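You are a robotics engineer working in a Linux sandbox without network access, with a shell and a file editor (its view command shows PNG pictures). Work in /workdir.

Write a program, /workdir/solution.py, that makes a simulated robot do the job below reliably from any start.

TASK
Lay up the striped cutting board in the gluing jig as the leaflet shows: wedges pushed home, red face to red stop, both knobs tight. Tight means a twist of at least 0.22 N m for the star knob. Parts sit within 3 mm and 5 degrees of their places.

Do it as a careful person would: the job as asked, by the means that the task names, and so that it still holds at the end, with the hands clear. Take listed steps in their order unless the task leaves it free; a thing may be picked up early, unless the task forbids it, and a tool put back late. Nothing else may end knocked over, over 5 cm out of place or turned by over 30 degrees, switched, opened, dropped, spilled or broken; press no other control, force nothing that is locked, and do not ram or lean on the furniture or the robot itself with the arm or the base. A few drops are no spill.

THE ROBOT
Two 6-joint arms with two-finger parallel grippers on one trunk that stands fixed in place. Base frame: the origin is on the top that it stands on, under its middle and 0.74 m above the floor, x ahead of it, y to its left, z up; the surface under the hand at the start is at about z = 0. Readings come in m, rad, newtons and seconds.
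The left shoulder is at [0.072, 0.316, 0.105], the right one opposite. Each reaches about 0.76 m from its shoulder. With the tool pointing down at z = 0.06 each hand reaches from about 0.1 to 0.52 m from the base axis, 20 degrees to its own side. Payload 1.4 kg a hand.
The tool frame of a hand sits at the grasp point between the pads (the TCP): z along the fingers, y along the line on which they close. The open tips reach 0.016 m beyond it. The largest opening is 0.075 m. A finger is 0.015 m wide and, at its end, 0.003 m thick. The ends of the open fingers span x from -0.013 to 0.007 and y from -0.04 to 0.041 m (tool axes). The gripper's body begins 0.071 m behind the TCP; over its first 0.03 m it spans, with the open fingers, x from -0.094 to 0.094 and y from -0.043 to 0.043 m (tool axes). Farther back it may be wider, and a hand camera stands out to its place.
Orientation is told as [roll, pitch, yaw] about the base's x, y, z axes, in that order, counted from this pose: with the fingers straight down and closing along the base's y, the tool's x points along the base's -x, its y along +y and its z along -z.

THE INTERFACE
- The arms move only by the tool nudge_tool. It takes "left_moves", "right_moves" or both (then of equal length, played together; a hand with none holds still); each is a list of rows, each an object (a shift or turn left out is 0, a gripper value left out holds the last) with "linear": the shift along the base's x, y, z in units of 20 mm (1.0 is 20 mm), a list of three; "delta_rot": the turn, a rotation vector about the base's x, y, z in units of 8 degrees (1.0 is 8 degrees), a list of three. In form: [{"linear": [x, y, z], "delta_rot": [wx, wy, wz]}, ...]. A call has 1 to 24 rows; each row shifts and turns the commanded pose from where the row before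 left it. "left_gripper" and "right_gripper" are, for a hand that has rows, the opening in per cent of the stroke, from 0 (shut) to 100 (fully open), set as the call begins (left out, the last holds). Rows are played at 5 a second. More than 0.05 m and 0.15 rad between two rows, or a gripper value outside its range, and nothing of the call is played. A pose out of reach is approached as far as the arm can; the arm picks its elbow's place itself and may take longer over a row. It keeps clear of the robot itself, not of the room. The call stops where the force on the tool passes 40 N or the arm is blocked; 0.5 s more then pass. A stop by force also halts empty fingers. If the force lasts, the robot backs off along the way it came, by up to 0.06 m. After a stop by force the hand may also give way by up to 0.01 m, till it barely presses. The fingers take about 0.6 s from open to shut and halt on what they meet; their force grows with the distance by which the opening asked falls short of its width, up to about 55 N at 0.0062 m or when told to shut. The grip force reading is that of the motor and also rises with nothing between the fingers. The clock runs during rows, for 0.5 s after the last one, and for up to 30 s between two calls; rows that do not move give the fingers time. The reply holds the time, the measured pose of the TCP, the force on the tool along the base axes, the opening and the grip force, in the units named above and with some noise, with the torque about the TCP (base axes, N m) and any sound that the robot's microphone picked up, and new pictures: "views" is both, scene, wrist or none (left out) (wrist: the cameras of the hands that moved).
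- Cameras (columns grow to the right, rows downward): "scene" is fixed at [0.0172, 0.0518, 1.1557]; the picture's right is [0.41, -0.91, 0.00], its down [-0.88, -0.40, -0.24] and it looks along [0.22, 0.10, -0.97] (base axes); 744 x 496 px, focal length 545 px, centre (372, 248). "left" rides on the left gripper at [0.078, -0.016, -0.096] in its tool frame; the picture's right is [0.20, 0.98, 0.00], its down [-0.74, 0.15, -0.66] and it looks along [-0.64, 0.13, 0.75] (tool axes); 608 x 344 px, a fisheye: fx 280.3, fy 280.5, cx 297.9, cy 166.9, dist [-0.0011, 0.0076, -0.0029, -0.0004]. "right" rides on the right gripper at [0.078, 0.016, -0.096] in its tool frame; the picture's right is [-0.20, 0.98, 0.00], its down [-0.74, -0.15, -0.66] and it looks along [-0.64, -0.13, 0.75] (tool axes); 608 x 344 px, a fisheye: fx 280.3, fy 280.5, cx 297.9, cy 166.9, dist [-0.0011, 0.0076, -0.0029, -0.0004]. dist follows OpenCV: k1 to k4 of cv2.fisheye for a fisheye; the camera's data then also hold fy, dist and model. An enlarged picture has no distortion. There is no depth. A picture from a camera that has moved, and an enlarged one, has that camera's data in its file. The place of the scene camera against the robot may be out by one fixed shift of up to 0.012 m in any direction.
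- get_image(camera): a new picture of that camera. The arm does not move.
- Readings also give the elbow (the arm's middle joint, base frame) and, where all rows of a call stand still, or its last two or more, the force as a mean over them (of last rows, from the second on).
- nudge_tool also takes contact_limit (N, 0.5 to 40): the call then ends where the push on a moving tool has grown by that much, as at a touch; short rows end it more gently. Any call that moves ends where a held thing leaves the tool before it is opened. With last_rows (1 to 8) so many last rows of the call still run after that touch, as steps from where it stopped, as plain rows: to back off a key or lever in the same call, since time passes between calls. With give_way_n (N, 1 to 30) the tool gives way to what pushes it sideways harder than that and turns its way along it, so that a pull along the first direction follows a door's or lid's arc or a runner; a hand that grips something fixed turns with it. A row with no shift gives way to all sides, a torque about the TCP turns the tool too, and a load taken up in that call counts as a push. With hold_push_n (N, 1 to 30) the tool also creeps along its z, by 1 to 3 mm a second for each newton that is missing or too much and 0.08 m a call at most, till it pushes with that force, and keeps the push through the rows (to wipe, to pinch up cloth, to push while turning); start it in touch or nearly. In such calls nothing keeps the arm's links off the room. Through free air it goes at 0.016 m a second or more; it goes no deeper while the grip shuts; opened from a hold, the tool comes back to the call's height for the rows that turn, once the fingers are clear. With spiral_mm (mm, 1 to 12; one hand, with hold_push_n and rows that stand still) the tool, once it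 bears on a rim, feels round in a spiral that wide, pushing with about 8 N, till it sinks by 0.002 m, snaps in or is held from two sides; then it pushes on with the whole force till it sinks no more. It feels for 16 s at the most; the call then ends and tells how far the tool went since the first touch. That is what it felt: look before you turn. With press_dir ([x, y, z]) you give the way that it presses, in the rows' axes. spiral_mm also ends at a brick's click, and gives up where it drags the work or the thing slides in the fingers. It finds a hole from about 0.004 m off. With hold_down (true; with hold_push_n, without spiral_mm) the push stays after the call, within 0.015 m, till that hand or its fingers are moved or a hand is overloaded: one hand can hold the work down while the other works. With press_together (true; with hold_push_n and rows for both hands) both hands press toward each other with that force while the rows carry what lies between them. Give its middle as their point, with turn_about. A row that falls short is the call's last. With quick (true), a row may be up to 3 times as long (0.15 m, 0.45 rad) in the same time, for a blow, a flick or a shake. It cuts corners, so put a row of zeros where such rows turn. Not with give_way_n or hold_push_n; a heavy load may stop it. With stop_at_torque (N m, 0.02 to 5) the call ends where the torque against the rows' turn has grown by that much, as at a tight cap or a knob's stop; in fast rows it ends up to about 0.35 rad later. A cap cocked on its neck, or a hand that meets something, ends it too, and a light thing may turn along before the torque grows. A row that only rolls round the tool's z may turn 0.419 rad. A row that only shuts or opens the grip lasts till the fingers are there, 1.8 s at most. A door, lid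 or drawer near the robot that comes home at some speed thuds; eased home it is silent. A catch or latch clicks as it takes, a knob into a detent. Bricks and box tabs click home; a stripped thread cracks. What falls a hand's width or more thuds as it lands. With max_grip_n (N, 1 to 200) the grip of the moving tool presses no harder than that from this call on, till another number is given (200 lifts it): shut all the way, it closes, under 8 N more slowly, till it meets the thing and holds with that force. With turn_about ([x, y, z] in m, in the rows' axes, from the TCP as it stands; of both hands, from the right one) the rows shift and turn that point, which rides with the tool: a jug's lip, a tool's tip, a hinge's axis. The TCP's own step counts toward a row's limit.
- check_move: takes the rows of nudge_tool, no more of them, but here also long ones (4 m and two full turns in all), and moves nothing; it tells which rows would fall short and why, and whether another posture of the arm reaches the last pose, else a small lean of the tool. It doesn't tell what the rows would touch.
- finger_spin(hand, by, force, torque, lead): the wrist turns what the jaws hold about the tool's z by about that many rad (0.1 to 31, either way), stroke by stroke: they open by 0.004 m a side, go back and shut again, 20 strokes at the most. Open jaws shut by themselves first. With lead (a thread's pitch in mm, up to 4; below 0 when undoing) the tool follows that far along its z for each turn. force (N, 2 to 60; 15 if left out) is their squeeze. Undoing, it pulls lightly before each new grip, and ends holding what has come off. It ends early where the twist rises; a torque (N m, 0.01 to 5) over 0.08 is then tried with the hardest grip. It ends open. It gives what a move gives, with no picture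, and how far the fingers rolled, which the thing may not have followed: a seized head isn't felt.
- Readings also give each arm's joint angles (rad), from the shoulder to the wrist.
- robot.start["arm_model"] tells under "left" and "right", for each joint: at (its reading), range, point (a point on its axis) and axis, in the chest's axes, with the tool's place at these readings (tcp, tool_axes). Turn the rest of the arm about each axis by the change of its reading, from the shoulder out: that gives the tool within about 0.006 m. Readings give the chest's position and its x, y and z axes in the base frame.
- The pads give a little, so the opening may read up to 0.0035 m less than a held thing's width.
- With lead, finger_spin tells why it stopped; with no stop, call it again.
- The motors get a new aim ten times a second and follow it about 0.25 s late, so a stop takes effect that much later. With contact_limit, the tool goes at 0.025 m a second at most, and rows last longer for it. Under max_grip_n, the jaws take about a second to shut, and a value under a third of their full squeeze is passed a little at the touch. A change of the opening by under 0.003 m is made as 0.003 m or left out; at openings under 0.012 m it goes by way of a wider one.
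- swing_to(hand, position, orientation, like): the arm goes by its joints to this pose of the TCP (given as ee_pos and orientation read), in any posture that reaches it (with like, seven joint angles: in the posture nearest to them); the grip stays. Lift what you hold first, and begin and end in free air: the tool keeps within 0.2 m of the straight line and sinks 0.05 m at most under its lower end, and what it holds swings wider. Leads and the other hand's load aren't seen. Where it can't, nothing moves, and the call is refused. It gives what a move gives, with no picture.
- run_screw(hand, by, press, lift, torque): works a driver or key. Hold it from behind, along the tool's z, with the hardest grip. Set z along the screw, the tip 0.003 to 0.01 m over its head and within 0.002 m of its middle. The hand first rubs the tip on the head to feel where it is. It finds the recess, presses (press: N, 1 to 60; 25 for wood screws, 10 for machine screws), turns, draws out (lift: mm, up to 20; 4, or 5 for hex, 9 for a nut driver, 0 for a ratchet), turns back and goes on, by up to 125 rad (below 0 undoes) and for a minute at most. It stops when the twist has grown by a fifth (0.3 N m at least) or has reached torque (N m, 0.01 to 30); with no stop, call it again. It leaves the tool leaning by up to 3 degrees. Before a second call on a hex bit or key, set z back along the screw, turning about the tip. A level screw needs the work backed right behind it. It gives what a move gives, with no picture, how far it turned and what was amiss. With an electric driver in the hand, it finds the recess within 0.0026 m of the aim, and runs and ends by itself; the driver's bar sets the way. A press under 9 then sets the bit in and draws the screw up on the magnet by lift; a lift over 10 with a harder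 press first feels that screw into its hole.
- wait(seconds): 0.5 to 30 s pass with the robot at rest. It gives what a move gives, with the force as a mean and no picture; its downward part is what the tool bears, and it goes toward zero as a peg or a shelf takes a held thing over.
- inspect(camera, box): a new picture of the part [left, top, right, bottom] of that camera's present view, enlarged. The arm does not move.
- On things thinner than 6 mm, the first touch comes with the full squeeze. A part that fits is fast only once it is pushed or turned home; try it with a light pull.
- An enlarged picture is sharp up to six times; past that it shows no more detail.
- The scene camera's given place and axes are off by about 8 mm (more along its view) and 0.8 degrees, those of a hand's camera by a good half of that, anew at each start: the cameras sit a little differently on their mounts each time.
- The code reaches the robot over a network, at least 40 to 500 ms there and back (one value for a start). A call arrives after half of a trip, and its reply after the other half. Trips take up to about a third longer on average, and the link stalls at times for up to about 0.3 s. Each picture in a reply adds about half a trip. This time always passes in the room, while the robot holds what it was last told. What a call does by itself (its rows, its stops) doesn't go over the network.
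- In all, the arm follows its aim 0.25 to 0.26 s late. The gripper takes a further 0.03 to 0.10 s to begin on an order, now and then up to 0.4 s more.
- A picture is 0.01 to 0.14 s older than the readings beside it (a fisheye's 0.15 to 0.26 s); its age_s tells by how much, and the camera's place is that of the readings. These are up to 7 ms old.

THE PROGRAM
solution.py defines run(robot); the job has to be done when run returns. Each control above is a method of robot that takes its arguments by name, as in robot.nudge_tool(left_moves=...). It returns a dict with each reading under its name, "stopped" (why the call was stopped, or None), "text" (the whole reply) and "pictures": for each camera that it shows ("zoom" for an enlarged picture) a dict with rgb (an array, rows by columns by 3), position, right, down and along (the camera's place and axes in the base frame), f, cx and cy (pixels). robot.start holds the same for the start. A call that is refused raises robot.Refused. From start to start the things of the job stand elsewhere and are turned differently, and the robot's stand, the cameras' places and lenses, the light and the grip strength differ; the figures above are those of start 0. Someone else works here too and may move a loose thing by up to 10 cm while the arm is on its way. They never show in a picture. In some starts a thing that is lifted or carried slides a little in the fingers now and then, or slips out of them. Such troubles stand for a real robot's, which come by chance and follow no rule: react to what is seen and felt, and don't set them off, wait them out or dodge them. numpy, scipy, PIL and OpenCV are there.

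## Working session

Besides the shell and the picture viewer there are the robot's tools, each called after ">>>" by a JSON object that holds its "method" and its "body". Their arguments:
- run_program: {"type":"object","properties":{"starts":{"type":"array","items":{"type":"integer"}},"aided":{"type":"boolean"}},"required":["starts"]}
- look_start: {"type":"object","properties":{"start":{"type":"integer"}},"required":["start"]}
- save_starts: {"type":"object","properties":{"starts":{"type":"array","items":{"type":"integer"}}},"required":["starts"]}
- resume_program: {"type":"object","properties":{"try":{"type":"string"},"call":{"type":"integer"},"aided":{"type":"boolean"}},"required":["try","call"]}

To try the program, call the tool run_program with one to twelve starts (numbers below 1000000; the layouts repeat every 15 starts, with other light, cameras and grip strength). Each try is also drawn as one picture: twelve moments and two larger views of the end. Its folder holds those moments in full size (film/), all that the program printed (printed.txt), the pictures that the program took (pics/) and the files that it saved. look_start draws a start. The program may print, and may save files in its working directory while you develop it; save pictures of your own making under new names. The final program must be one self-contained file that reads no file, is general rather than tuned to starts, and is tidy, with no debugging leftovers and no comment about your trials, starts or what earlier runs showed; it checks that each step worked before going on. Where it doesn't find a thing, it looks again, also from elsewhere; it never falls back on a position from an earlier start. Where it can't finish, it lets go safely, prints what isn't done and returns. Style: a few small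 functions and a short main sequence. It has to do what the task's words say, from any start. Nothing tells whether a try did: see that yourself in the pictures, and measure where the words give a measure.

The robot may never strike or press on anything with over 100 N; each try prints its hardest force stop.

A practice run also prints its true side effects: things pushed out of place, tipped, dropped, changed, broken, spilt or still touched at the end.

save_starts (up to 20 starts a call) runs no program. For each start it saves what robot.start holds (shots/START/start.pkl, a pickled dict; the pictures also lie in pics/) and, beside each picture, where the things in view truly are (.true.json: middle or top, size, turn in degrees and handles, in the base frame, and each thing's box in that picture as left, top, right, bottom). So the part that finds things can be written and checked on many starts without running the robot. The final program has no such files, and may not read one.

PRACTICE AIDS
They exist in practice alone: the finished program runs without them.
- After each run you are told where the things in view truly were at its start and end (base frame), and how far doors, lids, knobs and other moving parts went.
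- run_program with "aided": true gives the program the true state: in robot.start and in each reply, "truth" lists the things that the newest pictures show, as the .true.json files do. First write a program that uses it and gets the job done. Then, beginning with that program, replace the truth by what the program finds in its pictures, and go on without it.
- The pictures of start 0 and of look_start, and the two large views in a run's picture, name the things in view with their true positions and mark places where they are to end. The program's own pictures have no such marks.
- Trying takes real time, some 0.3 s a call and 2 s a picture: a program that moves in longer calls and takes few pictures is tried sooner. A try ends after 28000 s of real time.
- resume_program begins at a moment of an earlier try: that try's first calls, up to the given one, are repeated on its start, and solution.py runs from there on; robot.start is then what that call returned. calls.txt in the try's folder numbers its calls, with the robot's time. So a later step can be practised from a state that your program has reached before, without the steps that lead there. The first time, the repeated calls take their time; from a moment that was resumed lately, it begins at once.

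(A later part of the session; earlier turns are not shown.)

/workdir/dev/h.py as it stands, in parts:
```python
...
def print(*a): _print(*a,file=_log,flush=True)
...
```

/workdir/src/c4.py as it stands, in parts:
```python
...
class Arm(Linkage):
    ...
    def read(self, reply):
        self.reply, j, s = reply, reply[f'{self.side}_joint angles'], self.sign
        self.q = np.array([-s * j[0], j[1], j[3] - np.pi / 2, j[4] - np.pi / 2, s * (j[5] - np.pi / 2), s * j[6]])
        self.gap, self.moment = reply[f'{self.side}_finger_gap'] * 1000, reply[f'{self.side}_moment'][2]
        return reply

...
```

>>> {"method": "run_program", "body": {"starts": [226,227,230,231,232,235,237,239]}}

```text
start 226: the program ran to its end; ended at 2381 s after 921 calls; force stops 0; side effects: none; picture: runs/040_start226/film.png
truly, at the start (base frame, m): cherry strip middle [0.291, 0.518, 0.015], turned -88.0 degrees; maple strip middle [0.117, 0.046, 0.015], turned 99.0 degrees; walnut strip middle [0.292, -0.204, 0.015], turned -86.0 degrees; padauk strip middle [0.574, 0.534, 0.015], turned -67.0 degrees; maple strip middle [0.397, 0.544, 0.015], turned -94.0 degrees; cherry strip middle [0.153, 0.465, 0.015], turned 134.0 degrees; wedge middle [0.231, -0.157, 0.033], turned 174.0 degrees; wedge middle [0.575, -0.186, 0.033], turned -107.0 degrees; oak caul middle [0.39, -0.152, 0.013], turned -6.0 degrees; star knob middle [0.191, -0.095, 0.012], turned -17.0 degrees; star knob middle [0.485, -0.162, 0.012], turned 70.0 degrees; lid middle [0.637, -0.31, 0.088], turned -90.0 degrees; hand cleaner tub middle [0.637, -0.31, 0.045], turned -90.0 degrees
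truly, at the end (base frame, m): cherry strip middle [0.421, 0.18, 0.033], turned 90.0 degrees; maple strip middle [0.398, 0.181, 0.033], turned 90.0 degrees; walnut strip middle [0.374, 0.18, 0.033], turned 90.0 degrees; padauk strip middle [0.352, 0.18, 0.033], turned 90.0 degrees; maple strip middle [0.336, 0.18, 0.033], turned 90.0 degrees; cherry strip middle [0.313, 0.181, 0.033], turned -90.0 degrees; wedge middle [0.28, 0.257, 0.06], turned -90.0 degrees; wedge middle [0.28, 0.103, 0.06], turned -90.0 degrees; oak caul middle [0.348, 0.181, 0.06], turned 90.0 degrees; star knob middle [0.247, 0.18, 0.085], turned 26.0 degrees; star knob middle [0.449, 0.18, 0.085], turned 34.0 degrees; narrow rail middle [0.172, -0.741, 0.01], turned -89.0 degrees; wide rail middle [0.172, -0.824, 0.01], turned -91.0 degrees; narrow rail middle [0.172, -0.912, 0.01], turned -88.0 degrees
fitted 11 calls 921 cpu 99

start 227: the program ran to its end; ended at 1882 s after 874 calls; force stops 0; side effects: none; picture: runs/040_start227/film.png
truly, at the start (base frame, m): cherry strip middle [0.37, 0.631, 0.015], turned 94.0 degrees; maple strip middle [0.165, 0.067, 0.015], turned 82.0 degrees; walnut strip middle [0.3, -0.066, 0.015], turned -92.0 degrees; padauk strip middle [0.143, 0.611, 0.015], turned -49.0 degrees; maple strip middle [0.452, 0.619, 0.015], turned -86.0 degrees; cherry strip middle [0.277, 0.598, 0.015], turned -92.0 degrees; wedge middle [0.404, -0.003, 0.033], turned 53.0 degrees; wedge middle [0.499, -0.185, 0.033], turned -112.0 degrees; oak caul middle [0.384, -0.191, 0.013], turned -174.0 degrees; star knob middle [0.196, -0.11, 0.012], turned -141.0 degrees; star knob middle [0.495, -0.059, 0.012], turned 163.0 degrees; leaflet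 middle [0.601, 0.272, 0.133], turned -93.0 degrees; lid middle [0.637, -0.21, 0.088], turned -90.0 degrees; hand cleaner tub middle [0.637, -0.21, 0.045], turned -90.0 degrees; leaflet middle [0.586, -0.67, 0.133], turned -90.0 degrees; narrow rail middle [0.172, -0.641, 0.01], turned -89.0 degrees
truly, at the end (base frame, m): cherry strip middle [0.313, 0.28, 0.033], turned -90.0 degrees; maple strip middle [0.398, 0.281, 0.033], turned 90.0 degrees; walnut strip middle [0.374, 0.281, 0.033], turned -90.0 degrees; padauk strip middle [0.352, 0.28, 0.033], turned 90.0 degrees; maple strip middle [0.336, 0.281, 0.033], turned 90.0 degrees; cherry strip middle [0.421, 0.281, 0.033], turned 90.0 degrees; wedge middle [0.28, 0.358, 0.061], turned -90.0 degrees; wedge middle [0.28, 0.202, 0.061], turned -90.0 degrees; oak caul middle [0.349, 0.281, 0.06], turned -90.0 degrees; star knob middle [0.247, 0.28, 0.085], turned -68.0 degrees; star knob middle [0.449, 0.28, 0.085], turned 43.0 degrees; narrow rail middle [0.172, -0.641, 0.01], turned -89.0 degrees; wide rail middle [0.172, -0.724, 0.01], turned -91.0 degrees; narrow rail middle [0.172, -0.812, 0.01], turned -88.0 degrees
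fitted 11 calls 874 cpu 98

start 230: the program ran to its end; ended at 2511 s after 991 calls; force stops 0; side effects: none; picture: runs/040_start230/film.png
truly, at the start (base frame, m): cherry strip middle [0.358, 0.623, 0.015], turned -84.0 degrees; maple strip middle [0.119, 0.029, 0.015], turned -110.0 degrees; walnut strip middle [0.299, -0.02, 0.015], turned -89.0 degrees; padauk strip middle [0.052, 0.515, 0.015], turned 113.0 degrees; maple strip middle [0.42, 0.614, 0.015], turned -92.0 degrees; cherry strip middle [0.289, 0.586, 0.015], turned -88.0 degrees; wedge middle [0.4, 0.096, 0.033], turned -38.0 degrees; wedge middle [0.404, -0.026, 0.033], turned 84.0 degrees; oak caul middle [0.453, -0.217, 0.013], turned 116.0 degrees; star knob middle [0.465, 0.072, 0.012], turned -176.0 degrees; star knob middle [0.573, 0.012, 0.012], turned 0.0 degrees; leaflet middle [0.612, 0.298, 0.133], turned -92.0 degrees; lid middle [0.637, -0.21, 0.088], turned -90.0 degrees; hand cleaner tub middle [0.637, -0.21, 0.045], turned -90.0 degrees; leaflet middle [0.586, -0.67, 0.133], turned -90.0 degrees; narrow rail middle [0.172, -0.641, 0.01], turned -89.0 degrees
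truly, at the end (base frame, m): cherry strip middle [0.313, 0.281, 0.033], turned 90.0 degrees; maple strip middle [0.398, 0.281, 0.033], turned -90.0 degrees; walnut strip middle [0.374, 0.28, 0.033], turned -90.0 degrees; padauk strip middle [0.352, 0.28, 0.033], turned -90.0 degrees; maple strip middle [0.336, 0.281, 0.033], turned 90.0 degrees; cherry strip middle [0.421, 0.28, 0.033], turned 90.0 degrees; wedge middle [0.28, 0.358, 0.06], turned -90.0 degrees; wedge middle [0.28, 0.201, 0.061], turned -90.0 degrees; oak caul middle [0.348, 0.281, 0.06], turned 90.0 degrees; star knob middle [0.247, 0.28, 0.085], turned -65.0 degrees; star knob middle [0.449, 0.28, 0.085], turned -12.0 degrees; narrow rail middle [0.172, -0.641, 0.01], turned -89.0 degrees; wide rail middle [0.172, -0.724, 0.01], turned -91.0 degrees; narrow rail middle [0.172, -0.812, 0.01], turned -88.0 degrees
fitted 11 calls 991 cpu 153

start 231: the program ran to its end; ended at 1877 s after 832 calls; force stops 0; side effects: none; picture: runs/040_start231/film.png
truly, at the start (base frame, m): cherry strip middle [0.449, 0.58, 0.015], turned 85.0 degrees; maple strip middle [0.216, -0.014, 0.015], turned -89.0 degrees; walnut strip middle [0.299, -0.006, 0.015], turned -82.0 degrees; padauk strip middle [0.147, 0.25, 0.015], turned -99.0 degrees; maple strip middle [0.375, 0.571, 0.015], turned -95.0 degrees; cherry strip middle [0.127, 0.653, 0.015], turned 80.0 degrees; wedge middle [0.098, -0.022, 0.033], turned 158.0 degrees; wedge middle [0.483, 0.273, 0.033], turned -5.0 degrees; oak caul middle [0.376, -0.037, 0.013], turned -1.0 degrees; star knob middle [0.459, 0.084, 0.012], turned 148.0 degrees; star knob middle [0.463, -0.097, 0.012], turned -173.0 degrees; leaflet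 middle [0.623, 0.251, 0.133], turned -91.0 degrees; lid middle [0.637, -0.21, 0.088], turned -90.0 degrees; hand cleaner tub middle [0.637, -0.21, 0.045], turned -90.0 degrees; leaflet middle [0.586, -0.67, 0.133], turned -90.0 degrees
truly, at the end (base frame, m): cherry strip middle [0.313, 0.281, 0.033], turned -90.0 degrees; maple strip middle [0.398, 0.28, 0.033], turned -90.0 degrees; walnut strip middle [0.374, 0.281, 0.033], turned -90.0 degrees; padauk strip middle [0.352, 0.28, 0.033], turned -90.0 degrees; maple strip middle [0.336, 0.281, 0.033], turned 90.0 degrees; cherry strip middle [0.421, 0.281, 0.033], turned -90.0 degrees; wedge middle [0.28, 0.358, 0.06], turned -90.0 degrees; wedge middle [0.28, 0.202, 0.06], turned -90.0 degrees; oak caul middle [0.348, 0.281, 0.06], turned 90.0 degrees; star knob middle [0.247, 0.28, 0.085], turned -126.0 degrees; star knob middle [0.449, 0.28, 0.085], turned 110.0 degrees; narrow rail middle [0.172, -0.641, 0.01], turned -89.0 degrees; wide rail middle [0.172, -0.724, 0.01], turned -91.0 degrees; narrow rail middle [0.172, -0.812, 0.01], turned -88.0 degrees
fitted 11 calls 832 cpu 108

start 232: the program ran to its end; ended at 2731 s after 1123 calls; force stops 0; side effects: none; picture: runs/040_start232/film.png
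truly, at the start (base frame, m): cherry strip middle [0.639, 0.394, 0.015], turned -127.0 degrees; maple strip middle [0.213, 0.264, 0.015], turned 47.0 degrees; walnut strip middle [0.157, 0.017, 0.015], turned -130.0 degrees; padauk strip middle [0.28, 0.482, 0.015], turned -163.0 degrees; maple strip middle [0.702, 0.338, 0.015], turned -134.0 degrees; cherry strip middle [0.556, 0.568, 0.015], turned 143.0 degrees; wedge middle [0.042, 0.142, 0.033], turned -28.0 degrees; wedge middle [0.4, -0.093, 0.033], turned -116.0 degrees; oak caul middle [0.24, -0.056, 0.013], turned -45.0 degrees; star knob middle [0.042, -0.149, 0.012], turned 29.0 degrees; star knob middle [0.229, -0.174, 0.012], turned -33.0 degrees; lid middle [0.267, -0.351, 0.088], turned -135.0 degrees; hand cleaner tub middle [0.267, -0.351, 0.045], turned -135.0 degrees; leaflet middle [0.627, 0.035, 0.133], turned -135.0 degrees
truly, at the end (base frame, m): cherry strip middle [0.384, 0.224, 0.033], turned -135.0 degrees; maple strip middle [0.445, 0.165, 0.033], turned 45.0 degrees; walnut strip middle [0.427, 0.181, 0.033], turned 45.0 degrees; padauk strip middle [0.412, 0.197, 0.033], turned -135.0 degrees; maple strip middle [0.401, 0.208, 0.033], turned 45.0 degrees; cherry strip middle [0.461, 0.148, 0.033], turned -135.0 degrees; wedge middle [0.415, 0.302, 0.06], turned -135.0 degrees; wedge middle [0.305, 0.192, 0.06], turned -135.0 degrees; oak caul middle [0.409, 0.201, 0.06], turned 45.0 degrees; star knob middle [0.48, 0.128, 0.085], turned -30.0 degrees; star knob middle [0.337, 0.271, 0.085], turned 115.0 degrees; lid middle [0.267, -0.351, 0.088], turned -135.0 degrees; hand cleaner tub middle [0.267, -0.351, 0.045], turned -135.0 degrees
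fitted 11 calls 1123 cpu 150

start 235: the program ran to its end; ended at 2062 s after 888 calls; force stops 0; side effects: none; picture: runs/040_start235/film.png
truly, at the start (base frame, m): cherry strip middle [0.328, 0.537, 0.015], turned -109.0 degrees; maple strip middle [0.232, -0.095, 0.015], turned -92.0 degrees; walnut strip middle [0.305, -0.072, 0.015], turned -85.0 degrees; padauk strip middle [0.079, 0.503, 0.015], turned -54.0 degrees; maple strip middle [0.446, 0.508, 0.015], turned -101.0 degrees; cherry strip middle [0.234, 0.611, 0.015], turned 94.0 degrees; wedge middle [0.161, 0.141, 0.033], turned -51.0 degrees; wedge middle [0.398, -0.277, 0.033], turned -114.0 degrees; oak caul middle [0.441, -0.056, 0.013], turned 12.0 degrees; star knob middle [0.134, 0.019, 0.012], turned -85.0 degrees; star knob middle [0.43, -0.214, 0.012], turned 76.0 degrees; leaflet middle [0.63, 0.263, 0.133], turned -91.0 degrees; lid middle [0.637, -0.26, 0.088], turned -90.0 degrees; hand cleaner tub middle [0.637, -0.26, 0.045], turned -90.0 degrees
truly, at the end (base frame, m): cherry strip middle [0.421, 0.231, 0.033], turned 90.0 degrees; maple strip middle [0.398, 0.231, 0.033], turned -90.0 degrees; walnut strip middle [0.374, 0.231, 0.033], turned -90.0 degrees; padauk strip middle [0.352, 0.231, 0.033], turned 90.0 degrees; maple strip middle [0.336, 0.23, 0.033], turned 90.0 degrees; cherry strip middle [0.313, 0.231, 0.033], turned -90.0 degrees; wedge middle [0.28, 0.308, 0.059], turned -90.0 degrees; wedge middle [0.28, 0.151, 0.059], turned -90.0 degrees; oak caul middle [0.348, 0.231, 0.06], turned 90.0 degrees; star knob middle [0.247, 0.23, 0.085], turned -31.0 degrees; star knob middle [0.449, 0.23, 0.085], turned 109.0 degrees; narrow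 rail middle [0.172, -0.691, 0.01], turned -89.0 degrees; wide rail middle [0.172, -0.774, 0.01], turned -91.0 degrees; narrow rail middle [0.172, -0.862, 0.01], turned -88.0 degrees
fitted 11 calls 888 cpu 93

start 237: the program ran to its end; ended at 1909 s after 883 calls; force stops 0; side effects: none; picture: runs/040_start237/film.png
truly, at the start (base frame, m): cherry strip middle [0.297, 0.592, 0.015], turned 94.0 degrees; maple strip middle [0.187, -0.02, 0.015], turned -91.0 degrees; walnut strip middle [0.367, -0.253, 0.015], turned -18.0 degrees; padauk strip middle [0.037, 0.499, 0.015], turned -156.0 degrees; maple strip middle [0.399, 0.562, 0.015], turned 105.0 degrees; cherry strip middle [0.241, 0.547, 0.015], turned -89.0 degrees; wedge middle [0.496, -0.047, 0.033], turned -95.0 degrees; wedge middle [0.458, -0.136, 0.033], turned -133.0 degrees; oak caul middle [0.248, -0.059, 0.013], turned -7.0 degrees; star knob middle [0.098, -0.058, 0.012], turned -89.0 degrees; star knob middle [0.106, 0.006, 0.012], turned -127.0 degrees; leaflet middle [0.577, 0.235, 0.133], turned -91.0 degrees; lid middle [0.587, -0.21, 0.088], turned -90.0 degrees; hand cleaner tub middle [0.587, -0.21, 0.045], turned -90.0 degrees; leaflet middle [0.536, -0.67, 0.133], turned -90.0 degrees
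truly, at the end (base frame, m): cherry strip middle [0.263, 0.281, 0.033], turned -90.0 degrees; maple strip middle [0.286, 0.281, 0.033], turned -90.0 degrees; walnut strip middle [0.324, 0.281, 0.033], turned 90.0 degrees; padauk strip middle [0.302, 0.28, 0.033], turned 90.0 degrees; maple strip middle [0.348, 0.28, 0.033], turned -90.0 degrees; cherry strip middle [0.371, 0.28, 0.033], turned 90.0 degrees; wedge middle [0.23, 0.202, 0.06], turned -90.0 degrees; wedge middle [0.23, 0.358, 0.06], turned -90.0 degrees; oak caul middle [0.298, 0.281, 0.06], turned 90.0 degrees; star knob middle [0.197, 0.28, 0.085], turned -7.0 degrees; star knob middle [0.399, 0.28, 0.085], turned 173.0 degrees; narrow rail middle [0.122, -0.641, 0.01], turned -89.0 degrees; wide rail middle [0.122, -0.724, 0.01], turned -91.0 degrees; narrow rail middle [0.122, -0.812, 0.01], turned -88.0 degrees; leaflet middle [0.536, -0.67, 0.133], turned -90.0 degrees
fitted 11 calls 883 cpu 116

start 239: the program ran to its end; ended at 2112 s after 987 calls; force stops 0; side effects: none; picture: runs/040_start239/film.png
truly, at the start (base frame, m): cherry strip middle [0.377, 0.558, 0.015], turned -85.0 degrees; maple strip middle [0.237, -0.07, 0.015], turned -91.0 degrees; walnut strip middle [0.281, -0.053, 0.015], turned -91.0 degrees; padauk strip middle [0.141, 0.367, 0.015], turned 83.0 degrees; maple strip middle [0.444, 0.544, 0.015], turned -85.0 degrees; cherry strip middle [0.291, 0.562, 0.015], turned -92.0 degrees; wedge middle [0.184, 0.114, 0.033], turned -154.0 degrees; wedge middle [0.539, -0.09, 0.033], turned -137.0 degrees; oak caul middle [0.501, -0.008, 0.013], turned -98.0 degrees; star knob middle [0.167, 0.042, 0.012], turned -45.0 degrees; star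 knob middle [0.374, -0.146, 0.012], turned -131.0 degrees; lid middle [0.637, -0.26, 0.088], turned -90.0 degrees; hand cleaner tub middle [0.637, -0.26, 0.045], turned -90.0 degrees
truly, at the end (base frame, m): cherry strip middle [0.313, 0.231, 0.033], turned 90.0 degrees; maple strip middle [0.336, 0.231, 0.033], turned 90.0 degrees; walnut strip middle [0.374, 0.231, 0.033], turned -90.0 degrees; padauk strip middle [0.352, 0.23, 0.033], turned -90.0 degrees; maple strip middle [0.398, 0.231, 0.033], turned 90.0 degrees; cherry strip middle [0.421, 0.23, 0.033], turned 90.0 degrees; wedge middle [0.28, 0.308, 0.061], turned -90.0 degrees; wedge middle [0.28, 0.152, 0.061], turned -90.0 degrees; oak caul middle [0.348, 0.231, 0.06], turned -90.0 degrees; star knob middle [0.247, 0.23, 0.085], turned -21.0 degrees; star knob middle [0.449, 0.23, 0.085], turned -76.0 degrees; narrow rail middle [0.172, -0.691, 0.01], turned -89.0 degrees; wide rail middle [0.172, -0.774, 0.01], turned -91.0 degrees; narrow rail middle [0.172, -0.862, 0.01], turned -88.0 degrees
fitted 11 calls 987 cpu 149
```

```bash
cd /workdir && for r in runs/040_*; do echo "== $r"; grep -a -E "feed|Mishap" $r/log.txt | cut -c1-160 | head -60; done 2>&1 | head -300
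```

```text
== runs/040_start226
feed 5.160160141723438 -1.5038999800087254 (0, [-2.5])
feed 3.3426083732604113 -1.4167282808846124 (np.float64(1.2031199840069804), [7, np.float64(-7.5)])
feed 2.5727614250662896 -1.218673056959517 (np.float64(2.33650260871467), [7, np.float64(-12.185216746520823)])
feed 0.727156092458479 -0.9663980072185012 (np.float64(3.311441054282284), [7, np.float64(-15.330739596653402)])
feed 0.1531979943085986 0.7220104761105688 (0, [-2.5])
feed 1.9389200529505772 [0.92 0.96]
feed 9.749949590562979 0 0
feed 9.866305174297644 1 0
feed 9.799031734518088 -1 0
feed 10.101703370647872 2 0
feed 4.299029185349608 -2 0
feed -0.19297969225334555 [0.51 0.94]
feed 2.6626091507904164 [-0.79 -0.49]
== runs/040_start227
feed 1.1337619507012882 -0.24384175502102323 (0, [-2.5])
feed 0.6496808139265404 -0.3665263352999091 (0, [-2.5])
feed 5.607102448288869 [-0.53 -0.02]
feed 2.1573975384922655 [1.37 0.63]
feed -0.10766895611013155 0 0
feed 0.46113497332245856 [1.63 0.37]
feed -0.6753212625583274 [-0.55  0.12]
== runs/040_start230
feed 1.6049084958872513 -0.41153795730589593 (0, [-2.5])
feed 0.7380010338071514 -0.5853976840864874 (0, [-2.5])
Mishap: the caul is gone.
feed 6.713579566055944 [-0.38  0.46]
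feed 0.29197041092763043 [1.53 1.03]
feed 0.6402445651090041 0 0
feed -0.15403987320809165 [0.65 0.38]
Mishap: the knob is not in the hand as it should be.
Mishap: the knob is not in the hand as it should be.
feed -3.240284662326971 [-1.45 -0.11]
== runs/040_start231
feed 0.33296795240810795 0.44020123689442414 (0, [-2.5])
feed 1.5690181750451693 1.2233013142089106 (0, [-2.5])
feed -0.36690076273680816 0.32181699593256496 (np.float64(-0.9786410513671285), [7, np.float64(-3.6380363500903385)])
Mishap: the caul is gone.
feed 0.19460947503594514 [1.23 0.85]
feed -0.38843450037215044 0 0
feed 0.7466338036282707 [ 0.54 -0.03]
feed 0.016721731383654515 [-0.75 -0.03]
== runs/040_start232
feed -0.2574794985121045 -0.5447757475326398 (0, [-2.5])
feed 0.9278583313566919 -1.491495517285145 (0, [-2.5])
feed 1.7883960566363832 -0.8794704290518922 (np.float64(1.193196413828116), [7, np.float64(-2.355716662713384)])
feed -3.668044182206545 [-0.26 -0.08]
feed 0.9295953797140578 0 0
Mishap: the knob is not in the hand as it should be.
feed 0.9810328202513858 [ 1.64 -0.43]
feed 9.324388923934421 [-2.13 -0.7 ]
feed 8.680212927396582 [ 1.58 -0.47]
feed 8.142140519085387 [-2.92 -1.01]
feed 8.449414198965897 [ 0.82 -3.6 ]
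feed 8.480812316391663 [0.67 0.91]
feed 7.8977624062894165 [-2.49 -2.35]
feed 8.174702897259138 [ 2.54 -1.37]
feed 8.340942075207266 [-2.96  0.1 ]
feed 8.294677876141293 [-0.5  -3.64]
feed 8.46028019577895 [2.71 0.75]
feed 8.334340694863101 [-4.32 -2.23]
feed 7.851234023137877 [ 2.99 -3.09]
feed 9.278516946464194 [0.29 3.86]
feed 8.199937726646795 [-2.79 -4.38]
feed 8.61937405842042 [ 2.31 -0.47]
feed 8.097065019806507 [-4.12  0.46]
Mishap: the knob does not go over its stud.
feed 6.986033268588216 [0.18 0.1 ]
feed 5.741338618021544 [2.93 2.44]
feed 6.118854183496595 [-1.24  0.65]
feed -5.246566675111822 [2.59 0.82]
== runs/040_start235
feed 1.5117655081802504 -0.5353032365279944 (0, [-2.5])
feed 5.822967466410404 -1.583664359951726 (0, [-2.5])
feed 5.455254526011501 -1.523269203385027 (np.float64(1.2669314879613809), [7, np.float64(-7.5)])
feed 3.6334246796903784 -1.3632873300421693 (np.float64(2.4855468506694027), [7, np.float64(-12.5)])
feed 2.7498184430901986 -1.5059367954536782 (np.float64(3.5761767147031382), [7, np.float64(-17.5)])
feed 0.8454027166072073 -1.3803887417259233 (np.float64(4.780926151066081), [7, np.float64(-20.999636886180397)])
feed 5.786188077873215 [-0.7  -0.03]
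feed 0.37677730278818156 [0.9  1.08]
feed 0.032916785594522074 0 0
feed 0.2917703082562042 [ 0.4  -0.12]
feed -2.4706198885030375 [-1.05 -0.66]
== runs/040_start237
Mishap: the maple has slipped out.
feed 1.1921382499490996 -0.541146756861707 (0, [-2.5])
feed 0.32348258362287297 -0.2140590751516811 (0, [-2.5])
feed 0.6510823266303629 [1.57 0.33]
feed -0.27425853094527436 0 0
feed 0.4227973794444466 [ 1.83 -0.24]
feed -2.311351961283691 [1.28 0.03]
== runs/040_start239
Mishap: the maple has slipped out.
Mishap: the cherry has slipped out.
feed 0.8218879626300222 -0.05684572746453398 (0, [-2.5])
feed 0.45043064826050383 -0.4045360764334447 (0, [-2.5])
feed 0.7223262573531408 [0.03 0.35]
feed 0.09533500183993154 0 0
feed 1.181719062971041 [0.92 0.73]
Mishap: the knob is not in the hand as it should be.
feed -1.934625613943993 [-0.13 -0.13]
```

```bash
cd /workdir && ls runs/040_start235 | grep -v -E "^(o|s)[0-9]+" ; ls runs/040_start235/pics | head; ls runs/040_start235/film | head -30; grep -a -n -B12 -A25 "feed 5.8229" runs/040_start235/log.txt | cut -c1-220
```

```text
c0.pkl
c1.pkl
c10.pkl
c11.pkl
c2.pkl
c3.pkl
c4.pkl
c5.pkl
c6.pkl
c7.pkl
c8.pkl
c9.pkl
calls.txt
cmd.pkl
film
film.png
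log.txt
pics
printed.txt
solution.py
000_left.json
000_left.png
000_right.json
000_right.png
000_scene.json
000_scene.png
006_left.json
006_left.png
010_left.json
010_left.png
00_0s.png
01_56s.png
02_128s.png
03_205s.png
04_321s.png
05_497s.png
06_757s.png
07_932s.png
08_1150s.png
09_1418s.png
10_1751s.png
11_2062s.png
994-  #385 818.9 nudge {'left_moves': 3} [0.2833, 0.1546, 0.0893] F [4.4, -3.0, 1.4] gap 0.0293 
995-  #386 820.2 nudge {'left_moves': 3} [0.2828, 0.1545, 0.0893] F [4.9, -2.2, 2.3] gap 0.0293 
996-  #387 821.6 nudge {'left_moves': 3} [0.2826, 0.1548, 0.0893] F [4.3, -2.7, 1.6] gap 0.0293 
997-  #388 822.9 nudge {'left_moves': 3} [0.2822, 0.1554, 0.0892] F [4.1, -3.5, 0.3] gap 0.0293 
998-    settled 8 [ 1.33 -0.29  0.39 -0.45 -0.9  -0.03]
999-  #389 824.9 nudge {'left_moves': 6} [0.2832, 0.1546, 0.0872] F [-1.4, 0.5, 7.6] gap 0.0293 
1000-    miss [ 0.87 -0.74  7.87] [-0.65 -1.04 -0.04] dq [-0.   -1.19 -0.59  0.54 -0.07 -0.02]
1001-  #390 825.9 swing {'hand': 'left'} [0.2832, 0.1546, 0.0874] F [0.0, -0.1, 0.2] gap 0.0293 
1002-  #391 826.8 nudge {'left_moves': 1, 'views': 'wrist'} [0.2832, 0.1546, 0.0875] F [-0.6, 0.1, 0.0] gap 0.0293 
1003-    measure#391 jig True share 0.92 moved [ 0.02 -0.24  0.23 -0.02 -0.04 -0.05]
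1004-    measure#391 wedge True share 0.90 moved [ 0.07 -1.59  5.83 -0.22  0.08  0.05]
1005-    OFF wedge [ 0.07 -1.58  5.82 -0.21  0.07  0.05] None
1006:feed 5.822967466410404 -1.583664359951726 (0, [-2.5])
1007-  #392 829.9 nudge {'left_moves': 10} [0.2838, 0.1549, 0.0862] F [1.5, -1.8, 12.5] gap 0.0293 
1008-    miss [ 1.64 -1.89 11.85] [-0.34 -0.72 -0.03] dq [-0.19 -0.71 -2.02  1.93  0.07  0.15]
1009-  #393 830.9 swing {'hand': 'left'} [0.2836, 0.1547, 0.0865] F [-1.5, -0.1, 1.1] gap 0.0293 
1010-  #394 831.8 nudge {'left_moves': 1, 'views': 'wrist'} [0.2836, 0.1547, 0.0865] F [-1.8, -0.1, 0.9] gap 0.0293 
1011-    measure#394 jig True share 0.93 moved [-0.06  0.23  0.13  0.01 -0.01  0.01]
1012-    measure#394 wedge True share 0.88 moved [ 0.2  -1.52  5.46  0.05  0.11  0.03]
1013-    OFF wedge [ 0.2  -1.52  5.46  0.05  0.11  0.03] None
1014-feed 5.455254526011501 -1.523269203385027 (np.float64(1.2669314879613809), [7, np.float64(-7.5)])
1015-  #395 835.2 nudge {'left_moves': 11} [0.2835, 0.1555, 0.0846] F [0.8, -1.4, 15.5] gap 0.0293 
1016-    miss [ 1.44 -2.42 15.23] [-1.11 -1.31  0.02] dq [-0.07 -1.7  -1.76  1.76 -0.32  0.14]
1017-  #396 836.1 swing {'hand': 'left'} [0.2833, 0.1553, 0.085] F [-0.3, -1.2, 1.4] gap 0.0293 
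1018-  #397 837.0 nudge {'left_moves': 1, 'views': 'wrist'} [0.2832, 0.1553, 0.085] F [-0.8, 0.5, 0.2] gap 0.0293 
1019-    measure#397 jig True share 0.95 moved [ 0.27  0.26  0.07 -0.   -0.03  0.04]
1020-    measure#397 wedge True share 0.80 moved [ 0.02 -1.37  3.64 -0.53  0.    0.05]
1021-    OFF wedge [ 0.02 -1.36  3.63 -0.53  0.    0.05] None
1022-feed 3.6334246796903784 -1.3632873300421693 (np.float64(2.4855468506694027), [7, np.float64(-12.5)])
1023-  #398 840.9 nudge {'left_moves': 14} [0.2837, 0.1556, 0.0837] F [0.0, -1.4, 18.5] gap 0.0293 
1024-    miss [ 1.4  -3.42 19.2 ] [-1.03 -1.38  0.  ] dq [-0.3  -1.85 -2.54  2.67 -0.21  0.33]
1025-  #399 841.9 swing {'hand': 'left'} [0.2833, 0.1552, 0.0841] F [-0.4, -0.7, 1.8] gap 0.0293 
1026-  #400 842.9 nudge {'left_moves': 1, 'views': 'wrist'} [0.2833, 0.1552, 0.0842] F [-1.1, 0.2, 1.0] gap 0.0293 
1027-    measure#400 jig True share 0.95 moved [-0.14  0.07  0.02 -0.01  0.01  0.02]
1028-    measure#400 wedge True share 0.85 moved [ 0.02 -1.51  2.75 -0.74 -0.02  0.03]
1029-    OFF wedge [ 0.02 -1.51  2.75 -0.74 -0.02  0.03] None
1030-feed 2.7498184430901986 -1.5059367954536782 (np.float64(3.5761767147031382), [7, np.float64(-17.5)])
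1031-  #401 847.2 nudge {'left_moves': 16} [0.2836, 0.1562, 0.082] F [-0.8, -1.9, 18.6] gap 0.0293 
```

View /workdir/runs/040_start235/film.png

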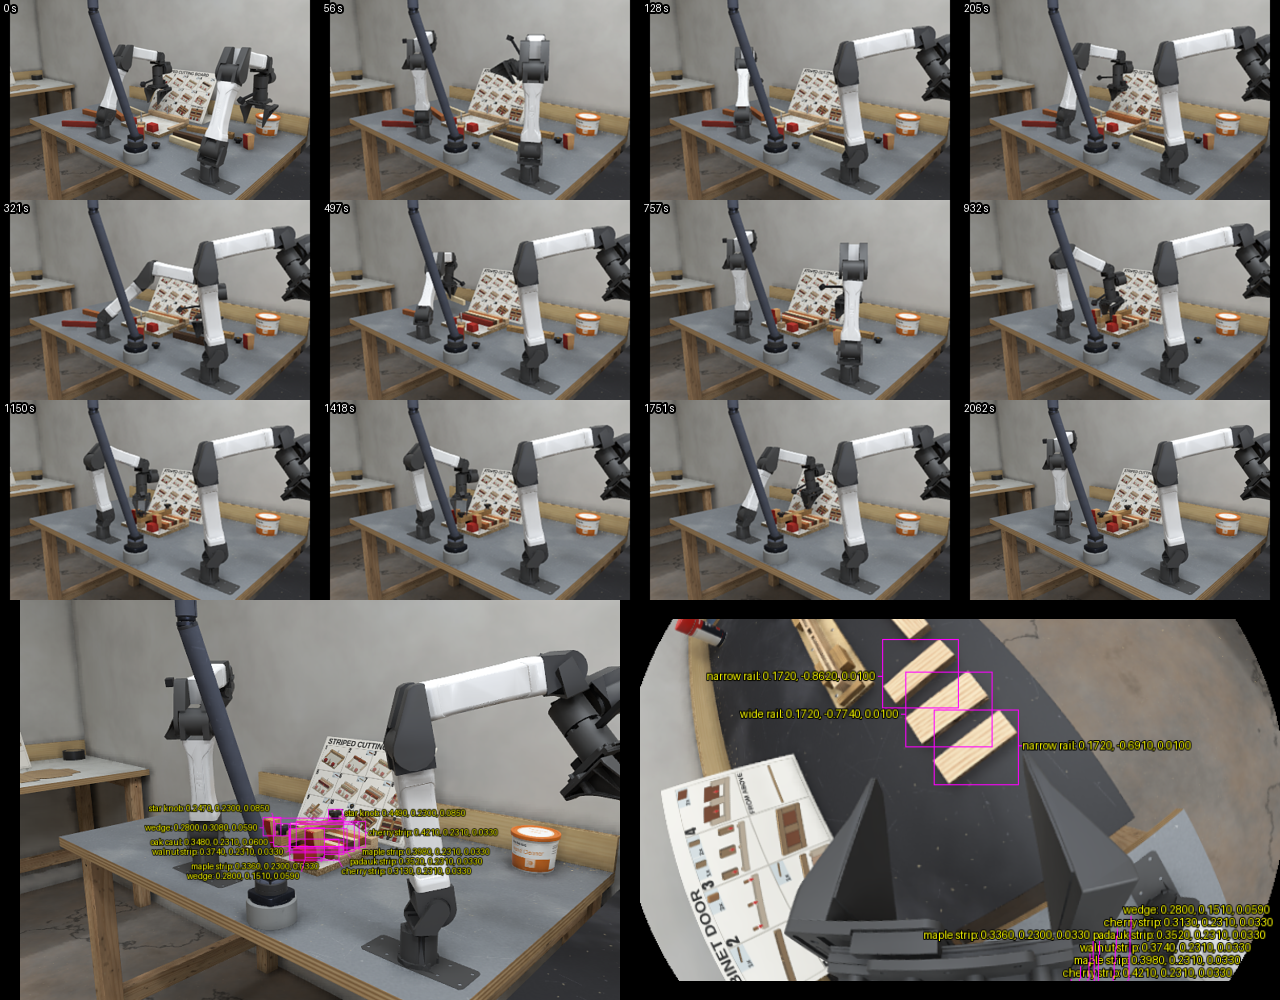

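```bash
cd /workdir && for r in runs/040_*; do echo "== $r"; grep -a -E "OFF wedge|OFF caul" $r/log.txt | cut -c1-120; done; ls shots/100 shots/100/pics; python3 -c "
import json,glob
f=sorted(glob.glob('shots/100/pics/*scene*.true.json'))[0]
print(open(f).read()[:2500])"
```

```text
== runs/040_start226
    OFF wedge [ 0.2  -1.5   5.16 -0.09  0.   -0.01] None
    OFF wedge [ 0.31 -1.42  3.34 -0.31  0.22  0.02] None
    OFF wedge [ 0.13 -1.22  2.57 -0.31 -0.12 -0.  ] None
    OFF wedge [ 0.27 -0.97  0.73 -0.69  0.15  0.01] None
    OFF wedge [ 0.33 -1.07 -0.15 -0.57  0.16 -0.04] None
    OFF wedge [ 0.18  0.72  0.15  0.29  0.01 -0.05] None
    OFF wedge [ 0.11  0.79 -0.04 -0.14 -0.01 -0.06] None
    OFF caul [ 0.22  0.53 -1.15 -0.35 -0.09 -0.18] None
== runs/040_start227
    OFF wedge [ 0.25 -0.24  1.13 -0.16  0.05 -0.05] None
    OFF wedge [-0.07 -0.63 -0.11 -0.51 -0.17 -0.01] None
    OFF wedge [ 0.35 -0.37  0.65 -0.3   0.15 -0.09] None
    OFF wedge [-0.12 -0.   -0.4   0.1  -0.15 -0.06] None
    OFF caul [ 1.43 -0.44 -1.53  0.22 -0.48  0.04] None
== runs/040_start230
    OFF wedge [ 0.25 -0.41  1.6  -0.52  0.1  -0.11] None
    OFF wedge [-0.07 -0.07 -0.11 -0.38 -0.2   0.04] None
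    OFF wedge [ 0.29 -0.59  0.74 -0.04  0.13 -0.09] None
    OFF wedge [ 0.06 -0.74 -0.42 -0.22 -0.11 -0.1 ] None
    OFF caul [-0.15  0.44 -1.47  0.4  -0.65  0.16] None
== runs/040_start231
    OFF wedge [ 0.05  0.44  0.33 -0.29 -0.1  -0.11] None
    OFF wedge [-0.09  0.38 -0.36 -0.28 -0.15  0.02] None
    OFF wedge [ 0.17  1.22  1.57  0.29  0.04 -0.02] None
    OFF wedge [ 0.19  0.32 -0.37  0.21  0.04 -0.05] None
    OFF wedge [ 0.04  0.22 -0.73 -0.03 -0.12  0.03] None
    OFF caul [ 0.96 -0.   -0.53 -0.05 -0.04 -0.01] None
== runs/040_start232
    OFF wedge [ 0.21 -0.54 -0.26 -0.63 -0.01 -0.04] None
    OFF wedge [-0.09 -0.72 -0.34 -0.61 -0.13 -0.03] None
    OFF wedge [ 0.24 -1.49  0.93  0.23  0.01  0.03] None
    OFF wedge [ 0.22 -0.88  1.79 -0.08  0.01 -0.06] None
    OFF wedge [ 0.02 -1.09 -0.22 -0.41 -0.12  0.02] None
    OFF caul [-0.06  0.47 -1.59  0.01 -0.3   0.27] None
== runs/040_start235
    OFF wedge [ 0.32 -0.54  1.51 -0.47  0.23 -0.04] None
    OFF wedge [ 0.   -0.56 -0.08 -0.47 -0.14  0.01] None
    OFF wedge [ 0.07 -1.58  5.82 -0.21  0.07  0.05] None
    OFF wedge [ 0.2  -1.52  5.46  0.05  0.11  0.03] None
    OFF wedge [ 0.02 -1.36  3.63 -0.53  0.    0.05] None
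    OFF wedge [ 0.02 -1.51  2.75 -0.74 -0.02  0.03] None
    OFF wedge [-0.08 -1.38  0.85 -1.05 -0.03  0.05] None
    OFF wedge [ 0.04 -1.47 -1.45 -1.09 -0.05  0.03] None
    OFF caul [ 0.78 -0.46 -0.33 -0.1   0.23 -0.39] None
== runs/040_start237
    OFF wedge [ 0.12 -0.54  1.19 -0.25 -0.02 -0.01] None
    OFF wedge [-0.07 -0.66 -0.19 -0.5  -0.14 -0.03] None
    OFF wedge [-0.09 -0.21  0.32 -0.45 -0.15 -0.05] None
    OFF wedge [ 0.04 -0.26 -0.54 -0.56 -0.1   0.05] None
    OFF caul [ 1.37  0.54 -0.82 -0.19 -0.16 -0.05] None
== runs/040_start239
    OFF wedge [ 0.52 -0.06  0.82 -0.13  0.12 -0.12] None
    OFF wedge [ 0.09  0.03 -0.44 -0.46 -0.13 -0.12] None
    OFF wedge [ 0.1  -0.4   0.45 -0.41 -0.09 -0.11] None
    OFF wedge [ 0.08 -0.17 -0.08 -0.09 -0.14 -0.11] None
    OFF caul [-0.56  0.8  -1.67  0.07 -0.4  -0.01] None
shots/100:
pics
start.pkl

shots/100/pics:
000_left.json
000_left.png
000_left.true.json
000_right.json
000_right.png
000_right.true.json
000_scene.json
000_scene.png
000_scene.true.json
{"time_s": 0.0, "things": [{"name": "cherry strip", "centre": [0.328, 0.537, 0.015], "size": [0.24, 0.028, 0.03], "yaw": -109.0, "tilt": 0, "foot_top_z": [0.0, 0.03], "box": [183, 294, 342, 410]}, {"name": "maple strip", "centre": [0.232, -0.095, 0.015], "size": [0.24, 0.018, 0.03], "yaw": -92.0, "tilt": 0, "foot_top_z": [0.0, 0.03], "box": [425, 173, 460, 222]}, {"name": "walnut strip", "centre": [0.305, -0.072, 0.015], "size": [0.24, 0.03, 0.03], "yaw": -85.0, "tilt": 0, "foot_top_z": [0.0, 0.03], "box": [389, 173, 421, 222]}, {"name": "padauk strip", "centre": [0.079, 0.503, 0.015], "size": [0.24, 0.014, 0.03], "yaw": -54.0, "tilt": 0, "foot_top_z": [0.0, 0.03], "box": [434, 303, 550, 437]}, {"name": "maple strip", "centre": [0.446, 0.508, 0.015], "size": [0.24, 0.018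, 0.03], "yaw": -101.0, "tilt": 0, "foot_top_z": [0.0, 0.03], "box": [117, 274, 258, 380]}, {"name": "cherry strip", "centre": [0.234, 0.611, 0.015], "size": [0.24, 0.028, 0.03], "yaw": 94.0, "tilt": 0, "foot_top_z": [0.0, 0.03], "box": [272, 325, 363, 486]}, {"name": "wedge", "centre": [0.161, 0.141, 0.033], "size": [0.03, 0.038, 0.065], "yaw": -51.0, "tilt": 0, "foot_top_z": [0.0, 0.065], "box": [446, 208, 475, 254]}, {"name": "wedge", "centre": [0.398, -0.277, 0.033], "size": [0.03, 0.038, 0.065], "yaw": -114.0, "tilt": 0, "foot_top_z": [0.0, 0.065], "box": [377, 143, 398, 175]}, {"name": "oak caul", "centre": [0.441, -0.056, 0.013], "size": [0.032, 0.238, 0.025], "yaw": 12.0, "tilt": 0, "foot_top_z": [0.0, 0.025], "box": [325, 172, 353, 212]}, {"name": "star knob", "centre": [0.43, -0.214, 0.012], "size": [0.038, 0.038, 0.024], "yaw": 76.0, "tilt": 0, "foot_top_z": [0.0, 0.024], "box": [358, 167, 376, 181]}, {"name": "leaflet", "centre": [0.63, 0.263, 0.133], "size": [0.42, 0.193, 0.265], "yaw": -91.0, "tilt": 0, "foot_top_z": [0.0, 0.265], "box": [22, 72, 276, 310]}, {"name": "lid", "centre": [0.637, -0.26, 0.088], "size": [0.118, 0.118, 0.01], "yaw": -90.0, "tilt": 0, "foot_top_z": [0.084, 0.093], "box": [281, 125, 313, 138]}, {"name": "hand cleaner tub", "centre": [0.637, -0.26, 0.045], "size": [0.11, 0.11, 0.089], "yaw": -90.0, "tilt": 0, "foot_top_z": [0.0, 0.089], "box": [299, 135, 312, 169]}]}
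```

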